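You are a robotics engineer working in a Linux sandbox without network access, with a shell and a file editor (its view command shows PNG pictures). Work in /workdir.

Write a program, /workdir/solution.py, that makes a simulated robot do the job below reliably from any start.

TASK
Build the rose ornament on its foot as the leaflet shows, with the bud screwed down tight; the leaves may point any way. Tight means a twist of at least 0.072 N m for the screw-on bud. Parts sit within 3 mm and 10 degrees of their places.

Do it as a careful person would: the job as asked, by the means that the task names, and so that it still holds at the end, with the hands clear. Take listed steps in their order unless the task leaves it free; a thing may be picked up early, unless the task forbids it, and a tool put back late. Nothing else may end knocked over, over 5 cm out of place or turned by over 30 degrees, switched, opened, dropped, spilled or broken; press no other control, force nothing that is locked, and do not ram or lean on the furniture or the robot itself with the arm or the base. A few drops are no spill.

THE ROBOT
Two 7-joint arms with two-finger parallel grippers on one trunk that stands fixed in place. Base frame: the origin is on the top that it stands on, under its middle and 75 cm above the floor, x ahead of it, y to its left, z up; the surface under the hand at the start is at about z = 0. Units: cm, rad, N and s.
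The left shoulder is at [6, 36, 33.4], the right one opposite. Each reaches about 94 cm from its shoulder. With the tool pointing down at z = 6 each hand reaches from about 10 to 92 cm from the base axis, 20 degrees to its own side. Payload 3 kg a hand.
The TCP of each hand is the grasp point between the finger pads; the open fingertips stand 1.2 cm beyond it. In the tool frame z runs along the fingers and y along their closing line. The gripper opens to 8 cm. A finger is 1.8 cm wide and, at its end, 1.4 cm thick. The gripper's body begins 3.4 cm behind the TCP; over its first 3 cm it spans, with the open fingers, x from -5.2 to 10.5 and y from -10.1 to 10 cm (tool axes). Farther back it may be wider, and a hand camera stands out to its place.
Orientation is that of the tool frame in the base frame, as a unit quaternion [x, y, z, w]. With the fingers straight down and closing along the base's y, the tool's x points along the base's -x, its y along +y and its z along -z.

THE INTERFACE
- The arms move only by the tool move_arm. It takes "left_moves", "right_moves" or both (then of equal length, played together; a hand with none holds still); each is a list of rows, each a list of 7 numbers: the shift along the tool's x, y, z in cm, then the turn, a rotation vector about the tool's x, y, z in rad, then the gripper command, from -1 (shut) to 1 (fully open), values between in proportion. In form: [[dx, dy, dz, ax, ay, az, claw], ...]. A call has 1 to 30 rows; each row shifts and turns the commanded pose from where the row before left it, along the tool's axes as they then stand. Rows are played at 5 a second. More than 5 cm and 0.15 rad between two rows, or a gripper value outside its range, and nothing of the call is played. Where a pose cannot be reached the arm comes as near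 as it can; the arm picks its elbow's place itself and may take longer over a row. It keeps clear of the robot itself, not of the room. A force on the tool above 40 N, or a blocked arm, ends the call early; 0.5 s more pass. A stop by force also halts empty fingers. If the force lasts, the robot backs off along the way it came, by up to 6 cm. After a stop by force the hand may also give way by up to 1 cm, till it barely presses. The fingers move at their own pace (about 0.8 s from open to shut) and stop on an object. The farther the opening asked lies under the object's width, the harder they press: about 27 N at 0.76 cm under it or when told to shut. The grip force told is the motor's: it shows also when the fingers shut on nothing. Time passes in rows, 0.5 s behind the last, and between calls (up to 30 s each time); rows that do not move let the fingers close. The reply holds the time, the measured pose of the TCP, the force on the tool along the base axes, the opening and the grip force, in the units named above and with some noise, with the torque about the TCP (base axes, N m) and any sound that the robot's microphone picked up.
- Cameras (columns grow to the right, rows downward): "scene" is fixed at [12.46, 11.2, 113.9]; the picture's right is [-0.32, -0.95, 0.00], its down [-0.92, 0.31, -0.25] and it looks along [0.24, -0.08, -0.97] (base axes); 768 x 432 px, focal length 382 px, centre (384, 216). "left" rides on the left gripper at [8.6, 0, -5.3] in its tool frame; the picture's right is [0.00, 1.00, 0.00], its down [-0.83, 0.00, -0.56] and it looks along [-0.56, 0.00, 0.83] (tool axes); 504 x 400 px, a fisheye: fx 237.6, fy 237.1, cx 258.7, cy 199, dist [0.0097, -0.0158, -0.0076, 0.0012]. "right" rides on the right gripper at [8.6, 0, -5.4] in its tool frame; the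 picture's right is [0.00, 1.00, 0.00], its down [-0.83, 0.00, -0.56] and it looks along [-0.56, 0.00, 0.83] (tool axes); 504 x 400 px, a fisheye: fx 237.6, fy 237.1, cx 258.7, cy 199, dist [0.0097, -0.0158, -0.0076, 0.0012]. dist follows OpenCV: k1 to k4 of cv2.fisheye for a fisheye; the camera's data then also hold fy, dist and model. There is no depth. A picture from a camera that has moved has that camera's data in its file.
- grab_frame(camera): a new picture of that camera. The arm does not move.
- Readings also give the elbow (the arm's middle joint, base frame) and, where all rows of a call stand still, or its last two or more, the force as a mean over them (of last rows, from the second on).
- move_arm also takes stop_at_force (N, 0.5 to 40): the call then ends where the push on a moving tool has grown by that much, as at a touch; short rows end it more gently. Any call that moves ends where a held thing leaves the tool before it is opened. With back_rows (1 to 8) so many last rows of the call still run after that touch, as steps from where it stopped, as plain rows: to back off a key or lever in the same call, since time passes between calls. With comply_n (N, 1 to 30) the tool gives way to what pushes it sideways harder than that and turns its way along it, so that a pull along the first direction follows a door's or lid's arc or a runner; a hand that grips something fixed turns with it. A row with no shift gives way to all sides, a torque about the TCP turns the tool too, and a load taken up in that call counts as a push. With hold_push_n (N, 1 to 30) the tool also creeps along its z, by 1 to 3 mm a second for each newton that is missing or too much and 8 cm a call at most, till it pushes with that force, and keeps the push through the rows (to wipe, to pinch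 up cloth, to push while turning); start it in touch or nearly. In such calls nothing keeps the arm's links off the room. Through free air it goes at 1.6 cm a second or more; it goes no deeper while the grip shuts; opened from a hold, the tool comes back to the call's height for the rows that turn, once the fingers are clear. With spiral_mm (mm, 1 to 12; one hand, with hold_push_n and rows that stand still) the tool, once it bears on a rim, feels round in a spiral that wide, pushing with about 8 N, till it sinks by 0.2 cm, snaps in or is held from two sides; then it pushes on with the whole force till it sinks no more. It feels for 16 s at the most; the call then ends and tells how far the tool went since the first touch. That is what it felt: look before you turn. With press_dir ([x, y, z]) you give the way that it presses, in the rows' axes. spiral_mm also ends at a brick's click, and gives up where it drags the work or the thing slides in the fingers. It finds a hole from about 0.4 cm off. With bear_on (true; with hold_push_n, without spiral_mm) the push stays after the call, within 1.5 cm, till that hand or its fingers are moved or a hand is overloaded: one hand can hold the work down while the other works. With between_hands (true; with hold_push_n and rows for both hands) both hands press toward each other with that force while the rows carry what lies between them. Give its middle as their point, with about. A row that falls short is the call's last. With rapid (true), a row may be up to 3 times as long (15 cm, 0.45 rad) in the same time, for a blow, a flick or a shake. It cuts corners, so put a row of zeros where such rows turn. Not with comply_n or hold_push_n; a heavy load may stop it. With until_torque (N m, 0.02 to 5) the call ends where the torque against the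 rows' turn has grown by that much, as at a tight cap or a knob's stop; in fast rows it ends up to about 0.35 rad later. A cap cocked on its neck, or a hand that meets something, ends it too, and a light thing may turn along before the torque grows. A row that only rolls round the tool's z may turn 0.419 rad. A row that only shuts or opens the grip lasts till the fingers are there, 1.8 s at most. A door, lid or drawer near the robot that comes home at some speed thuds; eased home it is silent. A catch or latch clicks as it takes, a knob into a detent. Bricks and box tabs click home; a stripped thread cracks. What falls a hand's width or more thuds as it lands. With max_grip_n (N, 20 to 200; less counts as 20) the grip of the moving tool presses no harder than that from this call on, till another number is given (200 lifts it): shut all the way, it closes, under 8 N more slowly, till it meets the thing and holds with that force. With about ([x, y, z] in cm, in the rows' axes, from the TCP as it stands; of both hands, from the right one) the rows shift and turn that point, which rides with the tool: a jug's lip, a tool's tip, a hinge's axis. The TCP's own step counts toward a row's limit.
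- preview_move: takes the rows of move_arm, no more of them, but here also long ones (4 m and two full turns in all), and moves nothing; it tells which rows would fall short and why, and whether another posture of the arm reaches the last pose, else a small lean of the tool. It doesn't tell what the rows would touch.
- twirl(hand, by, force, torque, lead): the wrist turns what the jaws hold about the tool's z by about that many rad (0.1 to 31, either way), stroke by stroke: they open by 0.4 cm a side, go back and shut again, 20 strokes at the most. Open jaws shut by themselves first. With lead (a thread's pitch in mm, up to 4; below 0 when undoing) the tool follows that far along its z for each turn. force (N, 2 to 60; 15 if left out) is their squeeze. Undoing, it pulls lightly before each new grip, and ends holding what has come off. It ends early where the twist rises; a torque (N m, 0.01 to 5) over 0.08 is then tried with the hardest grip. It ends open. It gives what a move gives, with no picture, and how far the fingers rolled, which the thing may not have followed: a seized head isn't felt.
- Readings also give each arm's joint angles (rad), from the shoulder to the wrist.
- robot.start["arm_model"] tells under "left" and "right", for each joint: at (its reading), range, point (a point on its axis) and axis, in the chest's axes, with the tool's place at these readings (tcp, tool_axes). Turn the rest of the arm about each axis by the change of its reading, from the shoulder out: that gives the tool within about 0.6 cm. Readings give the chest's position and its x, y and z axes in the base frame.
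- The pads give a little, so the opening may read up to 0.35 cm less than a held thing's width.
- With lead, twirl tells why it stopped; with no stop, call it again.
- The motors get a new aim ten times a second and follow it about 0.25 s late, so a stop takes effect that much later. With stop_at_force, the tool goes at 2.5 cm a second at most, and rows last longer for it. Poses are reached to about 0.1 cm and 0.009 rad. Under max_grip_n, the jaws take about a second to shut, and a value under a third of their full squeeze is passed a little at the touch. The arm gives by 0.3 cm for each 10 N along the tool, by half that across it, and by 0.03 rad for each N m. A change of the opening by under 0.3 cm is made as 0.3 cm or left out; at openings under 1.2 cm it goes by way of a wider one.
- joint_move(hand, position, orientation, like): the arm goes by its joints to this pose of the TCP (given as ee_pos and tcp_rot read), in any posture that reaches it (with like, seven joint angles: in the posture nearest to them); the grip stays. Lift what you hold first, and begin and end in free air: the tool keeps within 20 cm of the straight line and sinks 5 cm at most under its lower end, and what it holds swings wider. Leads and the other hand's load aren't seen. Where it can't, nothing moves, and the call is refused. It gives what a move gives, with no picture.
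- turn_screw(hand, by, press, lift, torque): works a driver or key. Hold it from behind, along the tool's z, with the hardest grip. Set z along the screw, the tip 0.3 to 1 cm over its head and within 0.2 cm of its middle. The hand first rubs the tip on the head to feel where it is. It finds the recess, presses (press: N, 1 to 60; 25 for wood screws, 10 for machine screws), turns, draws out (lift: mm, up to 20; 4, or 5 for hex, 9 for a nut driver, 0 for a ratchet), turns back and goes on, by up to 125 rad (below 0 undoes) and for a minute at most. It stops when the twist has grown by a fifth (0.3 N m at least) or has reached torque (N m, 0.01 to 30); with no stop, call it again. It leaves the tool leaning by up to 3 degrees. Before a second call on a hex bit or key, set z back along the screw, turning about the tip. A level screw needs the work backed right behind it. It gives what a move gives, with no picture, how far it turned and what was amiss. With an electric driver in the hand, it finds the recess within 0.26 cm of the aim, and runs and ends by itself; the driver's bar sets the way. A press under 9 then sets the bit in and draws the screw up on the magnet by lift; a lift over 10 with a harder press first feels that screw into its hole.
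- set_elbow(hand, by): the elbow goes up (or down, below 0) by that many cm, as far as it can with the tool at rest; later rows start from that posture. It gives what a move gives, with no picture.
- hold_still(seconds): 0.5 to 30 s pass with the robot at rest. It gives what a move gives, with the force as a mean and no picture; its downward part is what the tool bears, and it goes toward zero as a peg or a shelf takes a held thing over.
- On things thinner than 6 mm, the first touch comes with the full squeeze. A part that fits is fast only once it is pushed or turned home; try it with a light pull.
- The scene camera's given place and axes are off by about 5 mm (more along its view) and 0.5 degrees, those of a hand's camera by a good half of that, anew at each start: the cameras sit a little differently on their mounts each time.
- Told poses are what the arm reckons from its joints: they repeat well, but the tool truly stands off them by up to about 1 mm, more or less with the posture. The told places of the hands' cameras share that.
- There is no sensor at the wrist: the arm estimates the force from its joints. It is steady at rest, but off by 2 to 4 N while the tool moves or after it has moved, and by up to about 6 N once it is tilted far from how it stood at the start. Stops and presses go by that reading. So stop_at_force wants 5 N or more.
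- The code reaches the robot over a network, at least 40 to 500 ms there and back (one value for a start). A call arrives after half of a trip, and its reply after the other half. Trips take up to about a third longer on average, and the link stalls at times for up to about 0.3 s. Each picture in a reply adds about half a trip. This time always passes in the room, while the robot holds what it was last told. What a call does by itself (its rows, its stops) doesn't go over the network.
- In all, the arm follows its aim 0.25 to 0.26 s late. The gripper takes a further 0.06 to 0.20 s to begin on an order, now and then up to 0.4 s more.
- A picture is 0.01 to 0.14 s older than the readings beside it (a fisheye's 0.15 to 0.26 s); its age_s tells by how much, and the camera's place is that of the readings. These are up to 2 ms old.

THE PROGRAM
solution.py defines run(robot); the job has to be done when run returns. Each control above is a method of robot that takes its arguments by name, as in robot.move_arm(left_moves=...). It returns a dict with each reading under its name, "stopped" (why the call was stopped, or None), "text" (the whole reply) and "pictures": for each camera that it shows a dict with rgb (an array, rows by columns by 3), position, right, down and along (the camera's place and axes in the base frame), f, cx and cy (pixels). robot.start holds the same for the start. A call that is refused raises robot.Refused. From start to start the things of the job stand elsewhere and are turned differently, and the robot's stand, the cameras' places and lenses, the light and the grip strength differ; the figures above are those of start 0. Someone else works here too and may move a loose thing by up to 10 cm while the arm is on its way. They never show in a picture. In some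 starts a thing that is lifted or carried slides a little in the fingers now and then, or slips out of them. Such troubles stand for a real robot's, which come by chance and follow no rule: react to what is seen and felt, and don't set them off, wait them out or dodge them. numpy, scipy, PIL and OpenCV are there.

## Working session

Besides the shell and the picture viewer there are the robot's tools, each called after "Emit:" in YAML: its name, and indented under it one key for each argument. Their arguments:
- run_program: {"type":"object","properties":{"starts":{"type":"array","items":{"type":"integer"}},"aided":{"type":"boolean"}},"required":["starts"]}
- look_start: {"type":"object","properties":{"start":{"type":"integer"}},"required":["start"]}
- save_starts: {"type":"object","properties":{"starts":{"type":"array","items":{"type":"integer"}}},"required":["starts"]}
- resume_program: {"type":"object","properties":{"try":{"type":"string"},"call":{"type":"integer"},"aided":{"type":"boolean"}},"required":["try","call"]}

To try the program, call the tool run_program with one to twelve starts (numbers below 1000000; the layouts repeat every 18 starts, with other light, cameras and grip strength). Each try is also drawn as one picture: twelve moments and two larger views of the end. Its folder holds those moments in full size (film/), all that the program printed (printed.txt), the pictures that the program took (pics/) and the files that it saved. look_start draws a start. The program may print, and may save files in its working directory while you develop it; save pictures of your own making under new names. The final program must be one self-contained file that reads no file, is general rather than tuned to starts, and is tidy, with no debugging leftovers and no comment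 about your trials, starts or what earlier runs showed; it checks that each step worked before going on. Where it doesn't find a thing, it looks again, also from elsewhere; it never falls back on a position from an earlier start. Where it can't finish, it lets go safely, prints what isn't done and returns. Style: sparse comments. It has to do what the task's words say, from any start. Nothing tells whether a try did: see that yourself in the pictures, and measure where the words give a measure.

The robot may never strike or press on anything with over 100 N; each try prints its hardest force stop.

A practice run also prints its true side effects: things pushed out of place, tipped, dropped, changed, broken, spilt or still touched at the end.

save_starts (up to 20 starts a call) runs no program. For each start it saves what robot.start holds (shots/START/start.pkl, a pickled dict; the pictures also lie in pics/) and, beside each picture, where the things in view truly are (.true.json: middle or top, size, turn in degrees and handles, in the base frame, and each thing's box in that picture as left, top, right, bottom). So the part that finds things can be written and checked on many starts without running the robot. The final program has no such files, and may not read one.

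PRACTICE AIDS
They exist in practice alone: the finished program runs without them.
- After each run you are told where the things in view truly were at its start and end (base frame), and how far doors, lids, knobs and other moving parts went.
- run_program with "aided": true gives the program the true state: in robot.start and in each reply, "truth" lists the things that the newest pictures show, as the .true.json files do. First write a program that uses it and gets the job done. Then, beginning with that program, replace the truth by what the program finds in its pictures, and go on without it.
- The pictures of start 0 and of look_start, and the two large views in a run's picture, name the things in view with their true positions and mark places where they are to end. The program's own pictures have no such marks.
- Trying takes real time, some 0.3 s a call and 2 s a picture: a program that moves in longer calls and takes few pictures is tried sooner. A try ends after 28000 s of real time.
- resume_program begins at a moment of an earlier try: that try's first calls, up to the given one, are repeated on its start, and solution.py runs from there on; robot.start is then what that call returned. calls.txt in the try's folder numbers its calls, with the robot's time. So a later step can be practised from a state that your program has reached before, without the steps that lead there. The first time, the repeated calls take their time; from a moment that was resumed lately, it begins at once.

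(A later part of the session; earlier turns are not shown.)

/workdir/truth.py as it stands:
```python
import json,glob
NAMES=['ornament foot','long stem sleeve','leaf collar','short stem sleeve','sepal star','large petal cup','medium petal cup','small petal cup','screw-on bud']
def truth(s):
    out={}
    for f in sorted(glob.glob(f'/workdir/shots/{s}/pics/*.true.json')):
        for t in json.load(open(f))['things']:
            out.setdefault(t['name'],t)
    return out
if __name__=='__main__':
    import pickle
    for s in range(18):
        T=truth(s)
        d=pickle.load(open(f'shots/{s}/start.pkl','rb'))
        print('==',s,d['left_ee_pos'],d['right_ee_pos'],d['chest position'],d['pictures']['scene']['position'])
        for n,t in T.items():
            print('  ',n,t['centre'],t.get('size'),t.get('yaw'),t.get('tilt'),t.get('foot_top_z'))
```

```bash
cd /workdir; cat src/f_fit.py; cat x_dev.py; cat runs/033_start94/log.txt | tail -80
```

```text
BOARD = 0.9
# How far a pose may be off: along x, y and z, then about them.
FLAT = (4, 4, 0.02, 0.008, 0.008, 1.2)
LOOSE = (4, 4, 4, 1.2, 1.2, 1.2)
RESTING = (0.3, 0.3, 0.04, 0.01, 0.01, 0.1)
KNOWN = (0.12, 0.12, 0.12, 0.025, 0.025, 0.025)
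SLID = (0.8, 0.8, 0.8, 0.3, 0.3, 0.3)
THREADED = (0.1, 0.1, 1, 0.03, 0.03, 0.4)
SLIDING = (4, 4, 0.004, 0.001, 0.001, 0.001)


def find_edges(view, colour, pixels, normals, contrast, reach):
    """Where along each normal the picture has the edge, and how sure that is."""
    step = 0.5 if reach < 6 else 1.0
    pad = int(2 / step)
    offsets = np.arange(-int(reach / step) - pad, int(reach / step) + pad + 1) * step
    places = pixels[:, None] + offsets[:, None] * normals[:, None]
    side = normals[:, None, ::-1] * [0.8, -0.8]
    profile = sum(sample(view.smooth, places + k * side) for k in (-1, 0, 1)) / 3
    slope = np.linalg.norm(profile[:, 2:] - profile[:, :-2], axis=-1)[:, pad - 1:len(offsets) - pad - 1] / (2 * step)
    level = np.linalg.norm(profile, axis=-1)[:, pad:-pad] + 60
    strength = slope / (slope + 0.04 * level)
    if colour is not None:
        inside = sample(view.mask(colour), places)
        change = np.clip(inside[:, :-2 * pad] - inside[:, 2 * pad:], 0, 1)
        strength *= 0.7 + contrast[:, None] * (change - 0.7)
    offsets = offsets[pad:-pad]
    peak = np.zeros(slope.shape, bool)
    peak[:, 1:-1] = (slope[:, 1:-1] >= slope[:, :-2]) & (slope[:, 1:-1] > slope[:, 2:])
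    best = (strength * peak * np.exp(-(offsets / reach) ** 2)).argmax(1).clip(1, len(offsets) - 2)
    rows = np.arange(len(best))
    a, b, c = (slope[rows, best + k] for k in (-1, 0, 1))
    shift = np.clip(0.5 * (a - c) / np.minimum(a - 2 * b + c, -1e-6), -1, 1)
    return offsets[best] + step * shift, ramp((strength * peak)[rows, best], 0.08, 0.45)


def nudged(T, about, by):
    """T shifted by by[:3] and turned by by[3:] about a point of the body."""
    centre = apply(T, [about])[0]
    turn = rot(by[3:])
    return pose(turn @ T[:3, :3], centre + by[:3] + turn @ (T[:3, 3] - centre))


def fit(shape, T, views, reaches, spread, hiding=(), riders=()):
    """Moves the shape, and those that ride on it, until their edges lie on the edges in the views.

    Several views may each be off by a little. Returns the pose and the share of the outline that matched."""
    moved, score = np.zeros(6 + 2 * len(views)), 0.0
    stiffness = np.diag(16 / np.square([*spread, *[0.1 if len(views) > 1 else 1e-3] * 2 * len(views)]))
    for reach in reaches:
        centre = apply(T, [shape.middle])[0]
        bodies = [(shape, T)] + [(rider, T @ offset) for rider, offset in riders]
        terms = []
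        for (k, view), (body, U) in itertools.product(enumerate(views), bodies):
            before = [both for both in bodies if both[0] is not body] + list(hiding)
            index, pixels, normals, due, contrast, weight = body.edges(view, U, reach <= 3, before)
            if len(index) < 4:
                continue
            offset, sure = find_edges(view, body.colour, pixels, normals, contrast, reach)
            points = apply(U, body.marks[index])
            d = np.stack([np.einsum("ij,ij->i", view.project(points + 0.01 * e) - pixels, normals) / 0.01
                          for e in (X, Y, Z)], 1)
            slip = np.kron(np.eye(len(views))[k], d @ view.T[:3, :2])
            terms.append((np.concatenate([d, np.cross(points - centre, d), slip], 1), offset, weight * sure, weight * due))
        if not terms:
            return T, 0.0
        J, e, w, n = (np.concatenate(column) for column in zip(*terms))
        by = np.zeros_like(moved)
        for scale in (0.6, 0.3, 0.2):
            W = J.T * (w / (1 + ((e - J @ by) / max(0.5, scale * reach)) ** 2))
            by = np.linalg.solve(W @ J + stiffness, W @ e - stiffness @ moved)
        moved[:6] += by[:6]
        T = nudged(T, shape.middle, by[:6])
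        slack = np.maximum(1.3, 0.07 * np.linalg.norm(J[:, :3], axis=1))
        good = (w > 0) * np.exp(-((e - J @ by) / slack) ** 2)
        score = float(n @ good / (n.sum() + 2))
    return T, score


def colour_match(shape, T, views, hiding=()):
    """How much more of the shape's colour the views show just within its outline than just without."""
    steps, weights = [[0]], [[2]]
    for view in views:
        _, pixels, normals, _, contrast, weight = shape.edges(view, T, False, hiding)
        inside, outside = (sample(view.mask(shape.colour), pixels + k * normals) for k in (-2, 3))
        steps.append(np.clip(inside - outside, 0, 1))
        weights.append(weight * contrast)
    return float(np.average(np.concatenate(steps), weights=np.concatenate(weights)))


def levelled(shape, T, floor):
    """The nearest pose in which the shape stands or lies squarely on the floor."""
    axis = T[:3, 2]
    level = np.sign(axis[2]) * Z if abs(axis[2]) > 0.7 else unit(axis * [1, 1, 0])
    U = nudged(T, shape.middle, np.concatenate([np.zeros(3), angle_between(axis, level) * unit(np.cross(axis, level))]))
    return shifted(U, (floor - apply(U, shape.points)[:, 2].min()) * Z)


def settle(shape, T, views, reaches, hiding=()):
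    """Fits a loose part as lying flat on the table or on a board, or else as leaning. Returns a score and the pose."""
    def judged(start, spread, handicap):
        U, score = fit(shape, start, views, reaches, spread, hiding)
        sunk = max(0, -apply(U, shape.points)[:, 2].min())
        return (score + colour_match(shape, U, views, hiding)) / 2 - handicap - 0.2 * sunk, shifted(U, sunk * Z)

    flat = max((judged(levelled(shape, T, floor), FLAT, 0) for floor in (0, BOARD)), key=first)
    return max(flat, *(judged(start, LOOSE, 0.03) for start in (T, flat[1])), key=first)


def between_fingers(shape, T, view):
    """Fits a held part, which may have slid or swung between the pads. Returns a score and the pose."""
    def judged(spread, reaches, x=0, z=0, swing=0):
        start = view.tool @ pose(rot(swing * Y), (x, 0, z)) @ inv(view.tool) @ T
        U, score = fit(shape, start, [view], (*reaches, 3, 2, 2), spread)
        return score - 0.04 * (spread is SLID) - np.dot(gap(T, U), (0.04, 0.3)), U

    fits = [judged(KNOWN, [5]), judged(SLID, [5]), judged(SLID, [14, 9, 6])]
    if max(map(first, fits)) < 0.76:
        fits += [judged(KNOWN, [4], swing=swing) for swing in np.linspace(-0.33, 0.33, 12)]
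        fits += [judged(KNOWN, [4], x, z) for x, z in itertools.product(np.linspace(-0.6, 0.6, 5), repeat=2)]
    if max(map(first, fits)) < 0.7:
        fits += [judged(SLID, [9, 5], *slip) for slip in itertools.product(
            (0, -0.6, 0.6, -1.2, 1.2), (0, -0.8, 0.8, -1.6, 1.6), (0, -0.2, 0.2))]
    return max(fits, key=first)


def mount_from_pads(views):
    """Where a hand's camera sits on its mount, from where it sees the open fingers' dark pads."""
    view = views[0]
    grey = np.log(np.mean([each.smooth.sum(-1) for each in views], 0) + 30)
    face, back = view.opening / 2, view.opening / 2 + 0.9
    corners = np.array([[0.9, face, 0.95], [0.9, back, 0.95], [0.9, back, -0.5], [-0.92, back, -0.5], [-0.92, face, -0.5]])
    share = np.linspace(0.15, 0.85, 8)[:, None]
    marks = np.concatenate([a + share * (b - a) for a, b in zip(corners, corners[1:])])
    along = np.repeat(unit(np.diff(corners, axis=0)), 8, 0)
    marks = apply(view.tool, np.concatenate([marks, marks * [1, -1, 1]]))
    along = np.concatenate([along, along * [-1, 1, -1]]) @ view.tool[:3, :3].T
    pixels = view.project(marks)
    normals = unit((view.project(marks + 0.01 * along) - pixels)[:, ::-1] * [1, -1])
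    normals *= np.sign(((pixels - view.project(marks.reshape(2, -1, 3).mean(1)).repeat(32, 0)) * normals).sum())
    best = np.zeros(3)
    for step, reach in ((0.2, 3), (0.06, 1.5), (0.015, 0.8)):
        tries = best + step * lattice((-6, 7), (-6, 7), (-6, 7), 1).reshape(-1, 3)
        pixels = view.project(marks - tries[:, None] @ view.T[:3, :3].T)
        score = np.minimum(sample(grey, pixels + reach * normals) - sample(grey, pixels - reach * normals), 0.6).mean(1)
        best = np.average(tries, 0, np.exp((score - score.max()) / 0.01))
    return pose(None, best)


def stem_yaw(views, foot, low):
    """The turn of the five-sided stem above the given height, from where its corners show."""
    yaws, radius = np.arange(72) * DEG, 0.78
    across, shifts = np.arange(-44, 45) * 0.025, np.arange(-6, 7) * 0.02
    zones = [across < -0.7, np.abs(across) < 0.7, across > 0.7]
    total = np.zeros(len(yaws))
    for view in views:
        toward = (view.eye - foot) * [1, 1, 0]
        far, side = np.linalg.norm(toward), np.cross(Z, unit(toward))
        angle = yaws[:, None] + np.arange(5) * FIFTH - math.atan2(toward[1], toward[0])
        corners = radius * np.sin(angle) * far / (far - radius * np.cos(angle)) + shifts[:, None, None]
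        seen = far * np.cos(np.maximum(np.abs(wrap(angle)) - FIFTH / 2, 0)) > radius * math.cos(FIFTH / 2)
        votes = np.zeros((len(shifts), len(yaws)))
        for top in np.arange(15.2, low + 1.9, -2):
            axis = foot + np.arange(top - 2, top, 0.1)[:, None] * Z
            if not view.sees(axis, 0.9).all():
                continue
            strip = np.log(sample(view.smooth, view.project(axis[:, None] + across[:, None] * side)) + 20)
            slope = np.median(np.gradient(strip, axis=1), 0)
            blur = np.linalg.norm(axis[10] - view.eye) / view.focal[0]
            basis = np.exp(-0.5 * ((across - corners[..., None]) / blur) ** 2) * seen[..., None]
            basis = np.concatenate([basis, np.broadcast_to(zones, basis.shape[:2] + (3, len(across)))], 2)
            along = basis @ slope
            explained = (along * np.linalg.solve(basis @ np.swapaxes(basis, 2, 3) + 0.05 * np.eye(8), along)).sum((2, 3))
            votes -= np.log(1.02 * (slope ** 2).sum() - explained + 1e-9)
        total += votes.max(0)
    return yaws[total.argmax()]


def rings_shown(T, view):
    """Above zero if the view shows the rings of the bud's top where T has them, below zero if the end is plain."""
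    circle, end = np.array([heading(a) for a in np.arange(0, 6.2, 0.2)]), apply(T, [6.15 * Z])[0]
    facing = unit(view.eye - end) @ T[:3, 2]
    if facing < 0.3 or view.sees(apply(T, 6.15 * Z + circle)).mean() < 0.8:
        return 0.0
    centres = lattice((-0.4, 0.41), (-0.4, 0.41), (0, 0.01), 0.05).reshape(-1, 1, 3)
    inner, groove, outer = (np.log(sample(view.smooth[..., 0], view.project(apply(T, centres + r * circle + z * Z))) + 5)
                            for r, z in ((0.6, 6.3), (0.9, 6.15), (1.2, 6.04)))
    return facing * np.clip(np.median(np.minimum(inner, outer) - groove, 1).max() - 0.04, -0.04, 0.08)


def end_for_end(T):
    return T @ pose(rot(math.pi * X), 6.15 * Z)


def right_way(T, views):
    """Above zero if the bud has its top where T has it, below zero if it lies end for end."""
    return sum(rings_shown(T, view) - rings_shown(end_for_end(T), view) for view in views)


# ---- development harness (not part of the solution) ----
import sys, time, pickle, traceback
np.set_printoptions(precision=2, suppress=True, linewidth=220)
TRUE = {'ornament foot':'foot','long stem sleeve':'long sleeve','leaf collar':'leaf collar','short stem sleeve':'short sleeve','sepal star':'sepal star','large petal cup':'large cup','medium petal cup':'medium cup','small petal cup':'small cup','screw-on bud':'bud'}
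DEV = dict(views=[], truth={}, fits=[], clock=0)
_run = run
def _callers(n=2, skip=2):
    f = sys._getframe(skip); out = []
    while f and len(out) < n:
        if not f.f_code.co_name.startswith(('<', '_')): out.append(f.f_code.co_name)
        f = f.f_back
    return '<'.join(out)
def _name(shape): return next(n for n, s in SHAPES.items() if s is shape)
def _err(name, T):
    t = DEV['truth'].get(name)
    if t is None: return ''
    sh = SHAPES[name]; c = middle_of(name, T)
    if name == 'foot': c = T[:3, 3] + 8.7 * Z
    c0 = np.array(t['centre'], float)
    if sh.fold == 5:
        R = rot(t['yaw'] * DEG * Z); p = apply(T, sh.points) @ R; c = R @ ((p.min(0) + p.max(0)) / 2) if t['tilt'] < 3 else c
    s = 'err %s tilt %.0f/%s' % (c - c0, math.degrees(angle_between(T[:3, 2], Z)), t['tilt'])
    if sh.fold == 5 or name == 'foot': s += ' dyaw %.0f' % wrap(math.degrees(math.atan2(T[1, 0], T[0, 0])) - t['yaw'] - 18, 72)
    return s
def _wrap_fit(fn, score_first):
    def g(shape, T, views, *a, **k):
        r = fn(shape, T, views, *a, **k)
        U, sc = r[::-1] if score_first else r
        who = _callers(3)
        if not who.startswith('judged') and 'find<' not in who and not who.endswith('find'):
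            name = _name(shape)
            ids = [next((i for i, v in enumerate(DEV['views']) if v['view'] is w), -1) for w in views]
            DEV['fits'].append((who, name, U, ids, sc))
            d = gap(T, U)
            print('   fit#%d %s %s v%s %.2f moved %.2f/%.1f %s' % (len(DEV['fits']) - 1, who.rsplit('<', 1)[0], name, ids, sc, d[0], math.degrees(d[1]), _err(name, U)))
        return r
    return g
fit = _wrap_fit(fit, False); settle = _wrap_fit(settle, True)
class Spy:
    def __init__(s, robot): s._r = robot; s.start = robot.start; s.Refused = robot.Refused; s.n = 0
    def __getattr__(s, k):
        f = getattr(s._r, k)
        def g(**a):
            s.n += 1
            try: r = f(**a)
            except s.Refused as e:
                print('  REFUSED', k, _callers(4), e, a.get('hand'), np.array(a.get('like', 0)), np.array(a.get('position', 0))); raise
            DEV['clock'] = r.get('clock', 0); DEV['calls'] = s.n
            if k == 'grab_frame' or r.get('truth'):
                for t in r.get('truth') or []:
                    if t['name'] in TRUE: DEV['truth'][TRUE[t['name']]] = t
            h = s.h = a.get('hand') or ('left' if 'left_moves' in a else 'right' if 'right_moves' in a else getattr(s, 'h', 'left'))
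            extra = [l for l in r['text'].split('\n') if l.startswith(('sound', 'heard', 'fingers')) or 'sound' in l or 'thud' in l]
            if r.get('stopped') or extra or _callers(1) in ('tighten',) or 'drag' in _callers(4) or (k == 'move_arm' and 'max_grip_n' in a) or 'until_torque' in a:
                print('  call %d %s %s %s F%s M%s w%s %s %s' % (s.n, k, _callers(4), np.array(r.get(h + '_ee_pos', 0)), r.get(h + '_wrist_force'), r.get(h + '_moment'), r.get(h + '_grip_width'), (r.get('stopped') or '')[:110], extra))
            return r
        return g
_look = Rig.look
def look(self, hand):
    v = _look(self, hand); DEV['views'].append(dict(view=v, hand=hand, who=_callers(3), truth=dict(DEV['truth'])))
    for d in DEV['views'][:-16]: d['view'].smooth = d['view']._masks = None
    return v
Rig.look = look
def _trace(cls, name, show=lambda r: ''):
    f = getattr(cls, name)
    def g(self, *a, **k):
        print('%s %s  t=%.0f call %s cpu %.0f' % (name, [x for x in a if isinstance(x, str)], DEV['clock'], DEV.get('calls'), time.process_time()))
        r = f(self, *a, **k)
        if show(r): print('  ->', show(r))
        return r
    g.__name__ = '_' + name; g.__code__ = g.__code__.replace(co_name='_g')
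    setattr(cls, name, g)
_trace(Job, 'add'); _trace(Job, 'shift'); _trace(Job, 'plan_shift', lambda p: p and '%s %s rest %s axis %s' % (p[0].hand, p[0].grasp.kind, p[2][:3, 3], p[2][:3, 2])); _trace(Job, 'screw'); _trace(Job, 'recover'); _trace(Table, 'survey')
_trace(Job, 'thread'); _trace(Job, 'plan_drag', lambda p: '%s by %s lift %s q %s' % (p.hand, p.grasp.kind, p.lift, p.posture))
_take = Job.take
def take(self, name, T, p, **k):
    print('take %s: %s kind %s sweep %.1f/%.2f lift %s q %s' % (name, p.hand, p.grasp.kind, *gap(p.grasp.sweep, np.eye(4)), p.lift, p.posture)); return _take(self, name, T, p, **k)
take.__code__ = take.__code__.replace(co_name='_t'); Job.take = take
_recover = Job.recover
DEV['states'] = []
def _rec(self):
    DEV['states'].append(pickle.dumps(dict(table={k: v for k, v in self.table.__dict__.items() if k != 'rig'}, reading={k: v for k, v in self.rig.reading.items() if k.startswith(HANDS)}, failed=self.failed, put=self.put, held=self.held, load=self.rig.load, camera=self.rig.camera, tint=self.rig.table_tint, calls=DEV.get('calls'))))
    if len(DEV['states']) > MAXT + 1: raise RuntimeError('too many troubles')
    return _recover(self)
Job.recover = _rec
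MAXT = 7
def run(robot):
    sys.stdout = open('log.txt', 'w', buffering=1)
    try:
        _run(Spy(robot))
    except Exception:
        traceback.print_exc(file=sys.stdout)
    print('END t=%.0f cpu %.0f' % (DEV['clock'], time.process_time()), {n: (t['centre'], t['yaw'], t['tilt'], t['foot_top_z'][0]) for n, t in DEV['truth'].items()})
    V = [dict(d, view={k: x for k, x in d['view'].__dict__.items() if k not in ('smooth', '_masks')}) for d in DEV['views']]
    pickle.dump((V, DEV['fits']), open('dev.pkl', 'wb')); pickle.dump(DEV['states'], open('states.pkl', 'wb'))
   fit#123 best_rest<inspect small cup v[96, 97] 0.11 moved 1.24/24.3 err [-0.33 -2.88  0.05] tilt 180/180 dyaw -32
Trouble: the small cup is not where it was seen
recover []  t=0 call 508 cpu 188
survey []  t=0 call 508 cpu 188
   fit#124 fit_ornament<find_foot foot v[98, 102, 99, 103] 0.60 moved 0.14/0.0 err [-0.01  0.    0.  ] tilt 0/0 dyaw 0
   fit#125 fit_ornament<find_foot foot v[98, 102, 99, 103] 0.60 moved 0.40/0.0 err [-0.01 -0.01  0.  ] tilt 0/0 dyaw 0
   fit#126 fit_ornament<find_foot foot v[103, 104, 102, 98] 0.14 moved 0.01/0.0 err [-27.7  -31.21  -0.  ] tilt 0/0 dyaw 0
   fit#127 fit_ornament<find_foot foot v[103, 104, 102, 100] 0.13 moved 0.14/0.0 err [-29.04 -33.97   0.  ] tilt 0/0 dyaw 0
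   fit#128 fit_ornament<measure_foot foot v[105, 106, 107] 0.70 moved 0.07/0.0 err [-0.03 -0.08 -0.  ] tilt 0/0 dyaw 0
   fit#129 fit_ornament<measure_foot foot v[105, 106, 107] 0.41 moved 0.03/0.8 err [-0.02 -0.1  -0.  ] tilt 0/0 dyaw 35
   fit#130 fit_ornament<measure_foot foot v[105, 106, 107] 0.43 moved 0.03/1.3 err [-0.02 -0.1  -0.  ] tilt 0/0 dyaw -23
   fit#131 fit_ornament<measure_foot foot v[105, 106, 107] 0.56 moved 0.06/8.5 err [-0.   -0.13 -0.  ] tilt 0/0 dyaw -3
   fit#132 fit_ornament<measure_foot foot v[105, 106, 107] 0.71 moved 0.04/0.2 err [-0.01 -0.11 -0.  ] tilt 0/0 dyaw -0
   fit#133 fit_ornament<measure_foot foot v[105, 106, 107] 0.56 moved 0.04/8.3 err [-0.02 -0.11 -0.  ] tilt 0/0 dyaw 4
   fit#134 fit_ornament<measure_foot foot v[105, 106, 107] 0.41 moved 0.04/0.5 err [-0.05 -0.11 -0.  ] tilt 0/0 dyaw 24
add ['small cup']  t=0 call 549 cpu 200
   fit#135 best_rest<inspect small cup v[108, 109] 0.80 moved 0.20/27.7 err [0.01 0.05 0.08] tilt 179/180 dyaw 36
   fit#136 best_rest<inspect small cup v[108, 109] 0.80 moved 0.20/3.8 err [0.01 0.05 0.08] tilt 179/180 dyaw 36
   fit#137 best_rest<inspect small cup v[108, 109] 0.80 moved 0.20/20.1 err [0.01 0.05 0.08] tilt 179/180 dyaw 36
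   fit#138 best_rest<inspect small cup v[108, 109] 0.17 moved 0.42/6.1 err [-0.54  0.57  0.05] tilt 0/180 dyaw 0
   fit#139 best_rest<inspect small cup v[108, 109] 0.17 moved 0.38/3.2 err [-0.49  0.56  0.05] tilt 0/180 dyaw 15
   fit#140 best_rest<inspect small cup v[108, 109] 0.19 moved 0.51/5.4 err [-0.5   0.35  0.05] tilt 0/180 dyaw -24
   fit#141 best_rest<inspect small cup v[108, 109] 0.22 moved 0.81/9.9 err [-0.47  0.11  0.94] tilt 90/180 dyaw 5
   fit#142 best_rest<inspect small cup v[108, 109] 0.23 moved 0.88/10.2 err [-0.52  0.01  0.94] tilt 90/180 dyaw 28
   fit#143 best_rest<inspect small cup v[108, 109] 0.29 moved 1.34/25.0 err [-0.86  0.38  1.49] tilt 83/180 dyaw 13
shift ['small cup']  t=0 call 558 cpu 203
plan_shift ['small cup']  t=0 call 558 cpu 203
plan_drag ['small cup']  t=0 call 558 cpu 203
  -> right by [ 4.23 -1.54  0.  ] lift [0.   0.   6.87] q [ 0.59  0.    0.    2.51 -0.08  0.93  0.5 ]
  call 559 joint_move swing<reach<travel<drag [ 39.57 -14.72  16.35] F[0.8, 3.0, -0.1] M[-0.3, -0.09, 0.02] w7.99  []
  call 560 move_arm play<jaws<drag<shift [ 39.56 -14.69  16.35] F[0.8, 2.9, -0.1] M[-0.28, -0.08, 0.0] w7.99  []
  call 561 move_arm play<line<feel<drag [ 39.65 -14.69   9.66] F[0.4, 3.0, 2.2] M[-0.17, -0.09, 0.2] w7.99  []
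  call 562 move_arm play<line<feel<drag [ 39.61 -14.57   6.27] F[2.3, 2.6, 0.5] M[-0.32, 0.16, 0.09] w7.99 stopped in row 20 (right hand): the force on the tool changed by as much as was asked; the commanded pose now  []
  call 563 move_arm play<line<feel<drag [ 39.56 -14.65   6.24] F[1.0, 1.7, 0.5] M[-0.12, 0.1, 0.04] w7.99 stopped in row 3 (right hand): the force on the tool changed by as much as was asked; the commanded pose now l []
  call 564 move_arm play<line<drag<shift [ 43.83 -16.13   6.33] F[-1.4, 1.6, 1.5] M[-0.17, -0.26, 0.23] w7.99  []
add ['small cup']  t=1084 call 565 cpu 225
   fit#144 best_rest<inspect small cup v[110, 111] 0.82 moved 0.61/23.8 err [-0.03 -0.04  0.05] tilt 180/180 dyaw 36
   fit#145 best_rest<inspect small cup v[110, 111] 0.82 moved 0.60/0.8 err [-0.03 -0.04  0.05] tilt 180/180 dyaw 36
   fit#146 best_rest<inspect small cup v[110, 111] 0.80 moved 0.61/23.7 err [-0.02  0.01  0.09] tilt 179/180 dyaw 36
shift ['small cup']  t=0 call 571 cpu 227
plan_shift ['small cup']  t=0 call 571 cpu 227
plan_drag ['small cup']  t=0 call 571 cpu 227
  -> right by [-0.78 -4.43  0.  ] lift [0.   0.   6.91] q [ 0.54  0.09 -0.    2.4  -0.22  0.93  0.2 ]
  call 572 joint_move swing<reach<travel<drag [ 45.02 -15.82  16.33] F[-0.6, 0.9, 1.2] M[-0.22, -0.16, -0.02] w7.99  []
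  call 573 move_arm play<jaws<drag<shift [ 44.98 -15.8   16.33] F[-1.2, 1.0, 1.4] M[-0.22, -0.18, 0.0] w7.99  []
  call 574 move_arm play<line<feel<drag [ 45.07 -15.74   9.53] F[-0.7, 0.5, 2.5] M[-0.08, -0.1, 0.25] w7.99  []
  call 575 move_arm play<line<feel<drag [ 44.89 -15.64   6.26] F[1.1, 2.4, 1.6] M[-0.12, 0.05, -0.03] w7.99 stopped in row 20 (right hand): the force on the tool changed by as much as was asked; the commanded pose now  []
  call 576 move_arm play<line<feel<drag [ 44.95 -15.68   6.26] F[-0.4, 2.6, 0.4] M[-0.18, -0.08, 0.05] w7.99 stopped in row 3 (right hand): the force on the tool changed by as much as was asked; the commanded pose now l []
  call 577 move_arm play<line<drag<shift [ 44.19 -20.16   6.32] F[-1.6, 3.3, 1.3] M[-0.34, 0.16, -0.01] w7.99  []
add ['small cup']  t=1115 call 578 cpu 231
   fit#147 best_rest<inspect small cup v[112, 113] 0.81 moved 0.22/23.8 err [-0.06 -0.01  0.07] tilt 180/180 dyaw 35
   fit#148 best_rest<inspect small cup v[112, 113] 0.83 moved 0.20/0.1 err [-0.02 -0.03  0.05] tilt 180/180 dyaw 36
   fit#149 best_rest<inspect small cup v[112, 113] 0.83 moved 0.20/23.3 err [-0.02 -0.04  0.05] tilt 180/180 dyaw -36
shift ['small cup']  t=0 call 584 cpu 233
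plan_shift ['small cup']  t=0 call 584 cpu 233
plan_drag ['small cup']  t=0 call 584 cpu 233
  -> right by [-0.78 -4.43  0.  ] lift [0.   0.   6.91] q [ 0.6  -0.08  0.    2.62 -0.12  0.88 -0.95]
  call 585 joint_move swing<reach<travel<drag [ 37.19 -16.2   16.37] F[-0.1, 2.6, -0.6] M[-0.26, -0.05, -0.23] w7.99  []
  call 586 move_arm play<jaws<drag<shift [ 37.18 -16.21  16.35] F[-0.1, 2.5, -0.6] M[-0.25, -0.01, -0.22] w7.99  []
  call 587 move_arm play<line<feel<drag [ 37.19 -16.12   9.51] F[2.5, 2.0, 0.9] M[-0.14, -0.01, -0.08] w7.99  []
  call 588 move_arm play<line<feel<drag [ 37.25 -16.12   6.21] F[-0.2, 1.8, 1.1] M[-0.19, 0.06, 0.11] w7.99 stopped in row 19 (right hand): the force on the tool changed by as much as was asked; the commanded pose now  []
  call 589 move_arm play<line<feel<drag [ 37.21 -16.11   6.21] F[1.7, 2.1, 1.7] M[-0.13, 0.02, 0.0] w7.99 stopped in row 3 (right hand): the force on the tool changed by as much as was asked; the commanded pose now l []
  call 590 move_arm play<line<drag<shift [ 36.42 -20.52   6.16] F[-0.8, 4.1, 3.1] M[-0.3, -0.12, -0.15] w7.99  []
add ['small cup']  t=1168 call 591 cpu 259
   fit#150 best_rest<inspect small cup v[114, 115] 0.87 moved 0.10/22.4 err [ 0.05 -0.04  0.05] tilt 180/180 dyaw 34
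   fit#151 best_rest<inspect small cup v[114, 115] 0.88 moved 0.10/0.8 err [ 0.05 -0.03  0.05] tilt 180/180 dyaw 35
   fit#152 best_rest<inspect small cup v[114, 115] 0.84 moved 0.08/24.7 err [ 0.04 -0.    0.05] tilt 180/180 dyaw 35
shift ['small cup']  t=0 call 599 cpu 261
plan_shift ['small cup']  t=0 call 599 cpu 261
plan_drag ['small cup']  t=0 call 599 cpu 261
  -> right by [-3.45 -2.89  0.  ] lift [0.   0.   6.91] q [ 0.51 -0.1  -0.    2.63  0.11  0.91 -0.55]
  call 600 joint_move swing<reach<travel<drag [ 36.96 -17.35  16.46] F[1.1, 1.6, -1.4] M[-0.09, -0.04, -0.14] w7.99  []
  call 601 move_arm play<jaws<drag<shift [ 37.   -17.36  16.48] F[1.2, 1.7, -1.2] M[-0.11, -0.04, -0.13] w7.99  []
  call 602 move_arm play<line<feel<drag [ 37.04 -17.38   9.56] F[1.2, 0.7, 1.9] M[0.03, 0.01, 0.11] w7.99  []
  call 603 move_arm play<line<feel<drag [ 37.06 -17.43   6.33] F[0.6, 1.1, 1.6] M[-0.3, -0.09, 0.08] w7.99 stopped in row 19 (right hand): the force on the tool changed by as much as was asked; the commanded pose now  []
  call 604 move_arm play<line<feel<drag [ 37.08 -17.45   6.34] F[-0.7, 1.6, 2.9] M[-0.26, -0.34, 0.06] w7.99 stopped in row 3 (right hand): the force on the tool changed by as much as was asked; the commanded pose now l []
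  call 605 move_arm play<line<drag<shift [ 33.72 -20.28   6.65] F[3.3, 3.7, 8.2] M[-0.56, -0.09, -0.01] w7.99  []
recover []  t=1208 call 606 cpu 274
Not done: the small cup is not on the stem, the bud is not on the stem, the bud is not tight.
END t=1212 cpu 274 {'foot': ([29.3, 1.2, 8.7], -164.0, 0, 0.0), 'long sleeve': ([29.4, 1.2, 4.8], -38.0, 0, 2.8), 'leaf collar': ([29.3, 1.2, 7.8], -162.0, 0, 6.8), 'short sleeve': ([29.4, 1.2, 9.8], -129.0, 0, 8.6), 'sepal star': ([29.0, 1.2, 11.9], -92.0, 0, 11.1), 'large cup': ([29.4, 1.0, 14.9], -163.0, 0, 12.7), 'medium cup': ([29.2, 1.3, 16.1], -164.0, 0, 13.9), 'small cup': ([39.8, -22.6, 2.0], -31.0, 180, 0.0), 'bud': ([46.1, 28.3, 1.6], 84.0, 89, -0.3)}
```

```bash
cd /workdir; grep -n -E "leaves|left the|thud|Trouble|^take|slip" runs/033_start94/log.txt | cut -c1-260; echo; grep -l -E "left the|slipped|held thing" runs/*/log.txt; grep -h -E "left the|slipped|held thing" runs/*/log.txt | cut -c1-250 | head -30; cat ed.py lg.sh rb.py t52.py
```

```text
11:take bud: right kind (3.2, 90) sweep 0.0/0.00 lift [0.   0.   8.76] q [ 0.67 -0.18  0.    2.84 -0.09  0.52 -0.85]
16:take long sleeve: left kind (3.95, -39) sweep 0.0/0.00 lift [ 0.   0.  10.1] q [-0.45 -0.33  0.    2.86  0.16  1.28 -2.99]
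24:  call 113 move_arm play<jaws<let_go<put_on [29.3   1.11 17.07] F[1.2, -2.4, 1.1] M[0.19, 0.24, 0.09] w3.35  ['heard: thud']
30:take leaf collar: left kind (1.5, 0) sweep 0.0/0.00 lift [ 9.   -0.01 10.1 ] q [ 1.12  0.32 -0.    2.12 -0.    0.7  -0.09]
47:take short sleeve: left kind (1.3, 90) sweep 2.5/3.14 lift [0.   0.   9.86] q [ 1.07  0.62 -0.    1.66  0.    0.86 -2.24]
57:take sepal star: right kind (-1, 0) sweep 0.0/0.00 lift [ 6.34 -6.39 10.31] q [ 1.12  0.25  0.    2.23 -0.    0.68 -1.17]
68:take large cup: right kind (-1, 0) sweep 0.0/0.00 lift [ 0.   0.  10.1] q [1.07 0.65 0.01 1.6  0.71 0.68 0.11]
71:  call 240 move_arm play<line<go<take [37.26 33.16 15.17] F[0.0, 2.4, 1.7] M[-0.29, -0.3, -0.07] w0.0 stopped in row 6 (right hand): the held thing left the tool; the commanded pose is now the measured one []
72:Trouble: the right hand did not get there: stopped in row 6 (right hand): the held thing left the tool; the commanded pose is now the measured one
90:take large cup: left kind (-1, 0) sweep 0.0/0.00 lift [ 0.   0.  10.1] q [ 0.41 -0.11  0.    2.6  -0.4   1.11  1.1 ]
101:take medium cup: left kind (1, 0) sweep 0.0/0.00 lift [ 1.32  8.9  10.1 ] q [ 1.07  0.53  0.    1.66  0.17  1.3  -1.18]
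118:take small cup: left kind (1, 0) sweep 0.0/0.00 lift [ 0.   0.  10.1] q [ 0.34 -0.35  0.    2.87  0.33  0.68 -0.41]
121:  call 375 joint_move swing<reach<travel<put_on [33.97  2.72 28.94] F[1.3, -0.9, 0.6] M[0.02, 0.19, 0.22] w0.0 stopped (left hand): the held thing left the tool; the commanded pose is now the measured one ['heard: thud']
122:Trouble: the left arm was stopped: stopped (left hand): the held thing left the tool; the commanded pose is now the measured one
176:Trouble: the small cup is not where it was seen
214:Trouble: the small cup is not where it was seen

runs/024_start57/log.txt
runs/026_start57/log.txt
runs/031_start73/log.txt
runs/033_start118/log.txt
runs/033_start94/log.txt
  call 106 move_arm play<line<go<take [35.54 28.74 12.82] F[1.7, -0.1, -0.9] M[0.32, 0.05, 0.16] w0.0 stopped in row 4 (right hand): the held thing left the tool; the commanded pose is now the measured one []
Trouble: the right hand did not get there: stopped in row 4 (right hand): the held thing left the tool; the commanded pose is now the measured one
  call 385 move_arm play<line<go<take [29.51 34.97 14.95] F[1.7, -0.7, -2.1] M[0.16, 0.27, 0.05] w0.0 stopped in row 5 (right hand): the held thing left the tool; the commanded pose is now the measured one ['heard: thud']
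Trouble: the right hand did not get there: stopped in row 5 (right hand): the held thing left the tool; the commanded pose is now the measured one
  call 394 joint_move swing<reach<travel<put_on [ 33.79 -24.7   17.27] F[-0.5, 0.1, -0.5] M[-0.17, 0.04, -0.1] w0.0 stopped (left hand): the held thing left the tool; the commanded pose is now the measured one []
Trouble: the left arm was stopped: stopped (left hand): the held thing left the tool; the commanded pose is now the measured one
  call 493 move_arm play<line<go<take [32.18 20.59 13.98] F[-0.7, 0.0, -2.3] M[0.12, -0.07, 0.04] w0.0 stopped in row 5 (right hand): the held thing left the tool; the commanded pose is now the measured one []
Trouble: the right hand did not get there: stopped in row 5 (right hand): the held thing left the tool; the commanded pose is now the measured one
  call 361 move_arm play<line<go<take [ 36.2  -32.01  16.23] F[-0.9, 1.2, -3.1] M[-0.06, -0.23, -0.04] w0.0 stopped in row 6 (left hand): the held thing left the tool; the commanded pose is now the measured one []
Trouble: the left hand did not get there: stopped in row 6 (left hand): the held thing left the tool; the commanded pose is now the measured one
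  call 279 move_arm play<line<feel<thread [24.82 -1.04 20.59] F[0.0, -0.1, 0.6] M[-0.06, -0.04, -0.1] w0.0 stopped in row 9 (left hand): the held thing left the tool; the commanded pose is now the measured one []
  call 240 move_arm play<line<go<take [37.26 33.16 15.17] F[0.0, 2.4, 1.7] M[-0.29, -0.3, -0.07] w0.0 stopped in row 6 (right hand): the held thing left the tool; the commanded pose is now the measured one []
Trouble: the right hand did not get there: stopped in row 6 (right hand): the held thing left the tool; the commanded pose is now the measured one
  call 375 joint_move swing<reach<travel<put_on [33.97  2.72 28.94] F[1.3, -0.9, 0.6] M[0.02, 0.19, 0.22] w0.0 stopped (left hand): the held thing left the tool; the commanded pose is now the measured one ['heard: thud']
Trouble: the left arm was stopped: stopped (left hand): the held thing left the tool; the commanded pose is now the measured one
def sub(path, old, new, count=1):
    s=open(path).read()
    assert s.count(old)>=1, (path, old)
    open(path,'w').write(s.replace(old,new,count))
def between(path, a, b, new):
    s=open(path).read(); i=s.index(a); j=s.index(b,i) if b else len(s)
    open(path,'w').write(s[:i]+new+s[j:])
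for r in runs/$1*; do echo "== $r thread-retries: $(grep -ac 'in_hand<thread' $r/log.txt) refused: $(grep -ac REFUSED $r/log.txt) $(grep -a '^END' $r/log.txt | cut -c1-22)"; grep -an "^Trouble\|^shift\|^screw\|^Not\|^The\|Error\|heard" $r/log.txt | sed 's/ F\[.*\] w/ w/' | cut -c1-140; done
from dv import *
from t_plan import Fake
def rebuild(run, layout, k):
    """State of the job after survey number k of that run (parts built as the fits tell)."""
    V,F=load(run)
    job=Job(Fake(layout)); t=job.table
    idx=[i for i,d in enumerate(V) if d['who'].startswith('survey')]
    groups=np.split(idx,np.flatnonzero(np.diff(idx)>1)+1)
    g=groups[k]; g=g[-8:]
    last=g[-1]
    foot=None
    for who,name,T,ids,sc in F:
        if ids and max(ids)<=last+3 and min(ids)>=0:
            if name=='foot' and 'measure' in who: foot=T
    t.foot=pose(rot(yaw_of(foot)*Z),foot[:3,3]*[1,1,0])
    best={}
    for who,name,T,ids,sc in F:
        if ids and max(ids)<=last and who.startswith('on_stem') and sc>best.get(name,0.6):
            best[name]=sc; t.built[name]=at_height(inv(t.foot)@T,SEAT[name])
    s=Survey([V[i]['view'] for i in g])
    t.loose=s.find([n for n in SEAT if n not in t.built],t.ornament(),[])
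    c=s.clutter(t.points()[::3]); bases=np.array([a.shoulder[:2] for a in job.rig.arms.values()])
    t.clutter=c[np.linalg.norm(c[:,None,:2]-bases,axis=-1).min(1)>11]; t.uneven=s.uneven()
    for h in HANDS: job.rig.reading[h+'_joint angles']=list(job.rig.rest(h,0))
    t.refresh()
    return job,V,F,len(groups)
def topmap(job,path='m0.png',extra=()):
    t=job.table; im=np.full((90*6,160*6,3),255,np.uint8)
    def px(p): return (int((80-p[1])*6),int((84-p[0])*6))
    for p in t.uneven: cv2.circle(im,px(p),2,(220,220,160),-1)
    for p in t.clutter[np.argsort(t.clutter[:,2])]: cv2.circle(im,px(p),3,(int(200-p[2]*6),)*3,-1)
    for p in t.points(): cv2.circle(im,px(p),1,(255,0,0),-1)
    for p in extra: cv2.circle(im,px(p),6,(0,0,255),2)
    Image.fromarray(im).save(path)

def state(run,k):
    d=sorted(glob.glob('runs/*%s'%run))[-1]
    s=pickle.loads(pickle.load(open(d+'/states.pkl','rb'))[k])
    job=Job(Fake(int(d.split('start')[1])%18)); job.table.__dict__.update(s['table']); job.rig.reading.update(s['reading'])
    job.failed,job.put,job.held,job.rig.load=s['failed'],s['put'],s['held'],s['load']
    job.table.refresh(); return job
def terms(rig,hand,q):
    arm,twin=rig.arms[hand],rig.arms[other(hand)]
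    b=arm.balls(np.atleast_2d(q)); r,l=arm.radius,arm.link
    def bt(a,ra,c,rc): return (np.linalg.norm(a[:,:,None]-c[:,None],axis=-1)-ra[:,None]-rc).min()
    tb=twin.balls(rig.joints(other(hand)))
    ob=rig.obstacles.query(b[:,l>=3])[0]-r[l>=3]; i=np.unravel_index(ob.argmin(),ob.shape)[1]
    return 'self %.1f twin %.1f twinbase %.1f mast %.1f table %.1f obst %.1f(link %d r%.1f)'%(bt(b[:,l>=6],r[l>=6],b[:,l<=2],r[l<=2]),bt(b[:,l>=2],r[l>=2],tb[:,twin.link>0],twin.radius[twin.link>0]),bt(b[:,l>=2],r[l>=2],tb[:,twin.link==0],twin.radius[twin.link==0]),bt(b[:,l>=2],r[l>=2],MAST[None],np.full(len(MAST),5.)),(b[:,l>=3,2]-r[l>=3]).min(),ob.min(),l[l>=3][i],r[l>=3][i])
def why(job,name,T):
    rig,table=job.rig,job.table
    lowest=apply(T,SHAPES[name].points)[:,2].min(); floor=BOARD if lowest>0.5 else 0
    parts,clutter=table.points(without=name)[::2],table.clutter
    C=Counter(); tools=[]; kinds=[]
    for U,g in itertools.product(same_poses(name,T),GRASPS[name]):
        tool=U@g.tool
        if tool[2,2]>-0.5: C['flat']+=1; continue
        back=max(0,floor+0.3-hand_bottom(tool,g.opening))/-tool[2,2]
        if back>(0.75 if g.width>1 else 0.3): C['floor']+=1; continue
        tool=backed(tool,back); near=backed(tool,NEAR)
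        way=np.array([tool,backed(tool,NEAR/2),near]+[shifted(P,z*Z) for P in (tool,near) for z in (3,7,12)])
        if hand_gap(way,g.opening,parts).min()<=0.2: C['parts']+=1; continue
        if hand_gap(way[:3],g.opening,clutter).min()+0.5<=0.2: C['clutter']+=1; continue
        tools.append(tool); kinds.append(g.kind)
    print(name,T[:3,3],T[:3,2],dict(C),len(tools),'left')
    if not tools: return
    tools=np.array(tools)
    for h in HANDS:
        near=backed(tools,NEAR); hover=at_height(near,15*np.ones(len(tools)))
        q,f=rig.arms[h].postures(hover)
        passed,good=rig.follow(h,q,[(hover+near)/2,near,tools,at_height(tools,hover[:,2,3])])
        c1=rig.clearance(h,q,alone=True); c2=rig.clearance(h,passed[:,2],True,True)
        print(' ',h,'ik',f.sum(),'follow',(f&good).sum(),'hover ok',(f&good&(c1>0.5)).sum(),'low ok',(f&good&(c2>0.3)).sum())
        sc=np.where(f&good,np.minimum(c1,c2),-99)
        for i in np.argsort(-sc)[:2]:
            if sc[i]>-99: print('    ',kinds[i],'%.1f %.1f'%(c1[i],c2[i]),terms(rig,h,q[i]))
from rb import *
import time
run,k,fi=sys.argv[1],int(sys.argv[2]),int(sys.argv[3])
V,F=load(run); who,name,T,ids,sc=F[fi]
job=state(run,k); t=job.table
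if abs(T[2,2])<0.7: T=pose(frame(T[:3, 2], np.cross(T[:3, 2], Z)), T[:3, 3])
t.loose[name]=[(0,T)]; t.refresh(); job.failed=[]
out='%s %s %s %s'%(run,name,middle_of(name,T),T[:3,2]); t0=time.time()
if 's' in sys.argv[4]:
    p=job.plan_shift(name,T); out+='\n  shift %s %.0fs'%(p and '%s %s rest %s %s'%(p[0].hand,p[0].grasp.kind,middle_of(name,p[2]),p[2][:3,2]),time.time()-t0)
if 'd' in sys.argv[4]:
    t0=time.time()
    try:
        p=job.plan_drag(name,T); W=T@p.grasp.tool; out+='\n  drag %s by %s at %s z %s y %s %.0fs'%(p.hand,p.grasp.kind,W[:3,3],W[:3,2],W[:3,1],time.time()-t0)
    except Trouble as e: out+=str(e)
print(out)
```

```bash
cd /workdir; for r in 024_start57 026_start57 031_start73 033_start118; do echo == $r; grep -a -E "^take|left the tool" runs/$r/log.txt | grep -a -B1 "  call" | cut -c1-150; done; cat t21.py t_plan.py dv.py | head -120; ls runs/033_start94
```

```text
== 024_start57
take long sleeve: right kind (3.0, 25) hover 15 q [ 1.13  0.55  0.01  1.96 -0.03  0.2  -3.11]
  call 106 move_arm play<line<go<take [35.54 28.74 12.82] F[1.7, -0.1, -0.9] M[0.32, 0.05, 0.16] w0.0 stopped in row 4 (right hand): the held thing le
--
take large cup: right kind (-1, 0) hover 15 q [ 1.15  0.72  0.01  1.55  0.73  0.78 -0.1 ]
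  call 385 move_arm play<line<go<take [29.51 34.97 14.95] F[1.7, -0.7, -2.1] M[0.16, 0.27, 0.05] w0.0 stopped in row 5 (right hand): the held thing le
== 026_start57
take medium cup: left kind (-1, 0) hover 15 q [ 1.08  0.55  0.02  1.84  0.22  0.54 -1.32]
  call 394 joint_move swing<reach<travel<put_on [ 33.79 -24.7   17.27] F[-0.5, 0.1, -0.5] M[-0.17, 0.04, -0.1] w0.0 stopped (left hand): the held thin
--
take small cup: right kind (-1, 0) hover 15 q [ 1.16  0.57 -0.    1.71 -0.08  1.06 -1.85]
  call 493 move_arm play<line<go<take [32.18 20.59 13.98] F[-0.7, 0.0, -2.3] M[0.12, -0.07, 0.04] w0.0 stopped in row 5 (right hand): the held thing l
== 031_start73
take medium cup: left kind (1, 0) sweep 0.0/0.00 lift [ 0.   0.  10.1] q [1.12 0.6  0.01 1.69 0.41 0.57 0.63]
  call 361 move_arm play<line<go<take [ 36.2  -32.01  16.23] F[-0.9, 1.2, -3.1] M[-0.06, -0.23, -0.04] w0.0 stopped in row 6 (left hand): the held thi
== 033_start118
take small cup: left kind (1, 0) sweep 0.0/0.00 lift [ 0.    0.   10.52] q [ 0.76 -0.38 -0.    2.86 -0.17  0.73  0.9 ]
  call 279 move_arm play<line<feel<thread [24.82 -1.04 20.59] F[0.0, -0.1, 0.6] M[-0.06, -0.04, -0.1] w0.0 stopped in row 9 (left hand): the held thin
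from rb import *
from t_plan import *
from multiprocessing import Pool
ref=state('026_start55',2).table.clutter
ref=ref[(ref[:,1]<-44)|(ref[:,0]>43)]
def poses(T):
    out={}
    for n,t in T.items():
        if n not in TRUE or TRUE[n]=='foot': continue
        name=TRUE[n]; sh=SHAPES[name]; c=np.array(t['centre'],float)
        if t['tilt']<8: out[name]=pose(rot((t['yaw']+18*(sh.fold==5))*DEG*Z),[c[0],c[1],t['foot_top_z'][0]])
        elif t['tilt']>75 and sh.fold==0: out[name]=lying(name,c,(t['yaw']-90)*DEG)
        else: out[name]=pose(rot((t['yaw']+18*(sh.fold==5))*DEG*Z),[c[0],c[1],0.9]); t['odd']=1
    return out
def one(s):
    job,T=world(s,'long sleeve'); t=job.table; t.clutter=ref
    t.loose={n:[(0,P)] for n,P in poses(T).items()}; t.refresh(); out='%d lamp %s:'%(s,T.get('nail lamp',{}).get('centre'))
    names=list(SEAT)
    if np.linalg.norm(t.from_stem('bud',t.loose['bud'][0][1]))<HEMMED: names=['bud']+names[:-1]
    for n in names:
        if n not in t.loose: out+=' %s unseen'%n; continue
        W=t.loose[n][0][1]; P=job.pickings(n,W,plain_grasps(n))
        if not P or P[0][0]>3: out+=' | %s %s'%(n,'%.1f(%d) %s %s'%(P[0][0],len(P),P[0][1].hand,P[0][1].grasp.kind) if P else 'NONE')
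        if (not P or P[0][0]>4) and SHAPES[n].fold==0:
            t0=time.time(); P=job.pickings(n,W,sweeps(n,W),80)
            if P: out+=' sweep %.1f(%d) %s z %s op %.1f %.0fs'%(P[0][0],len(P),P[0][1].hand,(W@P[0][1].grasp.tool)[:3,2],P[0][1].grasp.opening,time.time()-t0)
        if not P:
            t0=time.time()
            try: p=job.plan_drag(n,t.loose[n][0][1]); W=t.loose[n][0][1]@p.grasp.tool; out+=' drag %s by %s z %s y %s lift %s %.0fs'%(p.hand,p.grasp.kind,W[:3,2],W[:3,1],p.lift,time.time()-t0)
            except Trouble as e: out+=' '+str(e)
        del t.loose[n]; t.refresh()
    return out
if __name__=='__main__':
    with Pool(2) as P:
        for r in P.imap(one,[int(a) for a in sys.argv[1:]] or range(18)): print(r)
import pickle,sys,time
from lib import *
from truth import truth
np.set_printoptions(precision=2, suppress=True, linewidth=200)
TRUE = {'ornament foot':'foot','long stem sleeve':'long sleeve','leaf collar':'leaf collar','short stem sleeve':'short sleeve','sepal star':'sepal star','large petal cup':'large cup','medium petal cup':'medium cup','small petal cup':'small cup','screw-on bud':'bud'}
class Fake:
    def __init__(s,n): s.start=pickle.load(open(f'shots/{n}/start.pkl','rb'))
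def world(s,upto,leaf_yaw=0):
    job=Job(Fake(s)); t=job.table; T=truth(s)
    f=T['ornament foot']; t.foot=pose(rot((f['yaw']+18)*DEG*Z),[*f['centre'][:2],0])
    for n in list(SEAT)[:list(SEAT).index(upto)]:
        t.built[n]=pose(rot(leaf_yaw*DEG*Z) if n=='leaf collar' else None,SEAT[n]*Z)
    pts=[np.array([[200.,0,0]])]
    for n,x in T.items():
        if n in TRUE or not x.get('size') or x['foot_top_z'][1]<2: continue
        a,b,c=np.array(x['size'])/2+1
        if x['tilt']>20: a=b=max(a,b,c)-1
        p=lattice((-a,a+.1),(-b,b+.1),(1.5,x['foot_top_z'][1]+2),1.0).reshape(-1,3)
        pts.append(apply(pose(rot(x['yaw']*DEG*Z),[*x['centre'][:2],0]),p))
    t.clutter=np.concatenate(pts)
    for h in HANDS: job.rig.reading[h+'_joint angles']=list(job.rig.rest(h,0))
    t.refresh()
    return job,T
def lying(name,centre,a,z=None):
    R=frame(heading(a),np.cross(heading(a),Z)); c=np.array(centre,float)
    return pose(R,c-R@SHAPES[name].middle)
if __name__=='__main__':
    job,T=world(0,'bud',-90)
    V,F=pickle.load(open('runs/018_start0/dev.pkl','rb'))
    for i in (114,115):
        B=F[i][2]; job.table.loose['bud']=[(0,B)]; job.table.refresh()
        P=job.pickings('bud',B)
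        print(len(P),[(round(c,2),p.hand,p.grasp.kind) for c,p in P])
        print(job.plan_pick('bud',B))
    for g in GRASPS['bud'][::18]:
        pl=job.placings('bud',g.tool,g.opening)
        print(g.kind,len(pl[0]),[job.plan_place(h,'bud',g.tool,pl)[0] for h in HANDS])
import pickle,sys,glob
from lib import *
from PIL import Image
np.set_printoptions(precision=2, suppress=True, linewidth=200)
def load(run):
    run=sorted(glob.glob('runs/*%s'%run))[-1]
    V,F=pickle.load(open(run+'/dev.pkl','rb'))
    for d in V:
        v=View.__new__(View); v.__dict__.update(d['view']); v.smooth=cv2.GaussianBlur(v.rgb.astype(np.float32),(0,0),0.6); v._masks={}; d['view']=v
    if hasattr(V[0]['view'],'told'):
        for h in HANDS:
            vs=[d['view'] for d in V if d['hand']==h]; c=inv(vs[0].tool)@vs[0].told
            for v in vs: v.T=pose(v.told[:3,:3],(v.tool@c)[:3,3])
            m=mount_from_pads(vs[:4])
            for v in vs: v.T=v.T@m
    return V,F
def overlay(view,items,centre=None,half=None,n=380,inner=True):
    if centre is None:
        M=np.array([[-n/400,0,n/2+n/400*252],[0,-n/400,n]]); k=1
    else:
        c=view.project(centre); h=half/np.linalg.norm(centre-view.eye)*view.focal[0]*1.05
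        k=n/(2*h); M=np.array([[-k,0,n/2+k*c[0]],[0,-k,n/2+k*c[1]]])
    im=cv2.warpAffine(view.rgb,M,(n,n),flags=cv2.INTER_CUBIC)
    for sh,T in items:
        idx,px,nr,out,con,w=sh.edges(view,T,inner,[i for i in items if i[0] is not sh])
        for p,o in zip(px@M[:,:2].T+M[:,2],out):
            cv2.circle(im,(int(p[0]*16),int(p[1]*16)),12,(255,255,0) if o else (0,255,255),-1,cv2.LINE_AA,4)
    return im
def sheet(ims,path='m0.png',cols=4):
    ims=list(ims); 
    while len(ims)%cols and len(ims)>cols: ims.append(ims[0]*0)
    Image.fromarray(np.vstack([np.hstack(ims[i:i+cols]) for i in range(0,len(ims),cols)])).save(path)
if __name__=='__main__':
    V,F=load(sys.argv[1]); ims=[]
    for a in sys.argv[2:]:
        if a[0]=='v': ims.append(overlay(V[int(a[1:])]['view'],[])); continue
        who,name,T,ids,sc=F[int(a)]
        sh=SHAPES[name]
        for i in ids:
            if i<0: continue
            if name=='foot': ims.append(overlay(V[i]['view'],[(sh,T),(SHAPES['stem'],T)]))
            else: ims.append(overlay(V[i]['view'],[(sh,T)],middle_of(name,T),sh.radius*1.15+0.7))
    sheet(ims)
calls.txt
dev.pkl
film
film.png
log.txt
pics
printed.txt
solution.py
states.pkl
```

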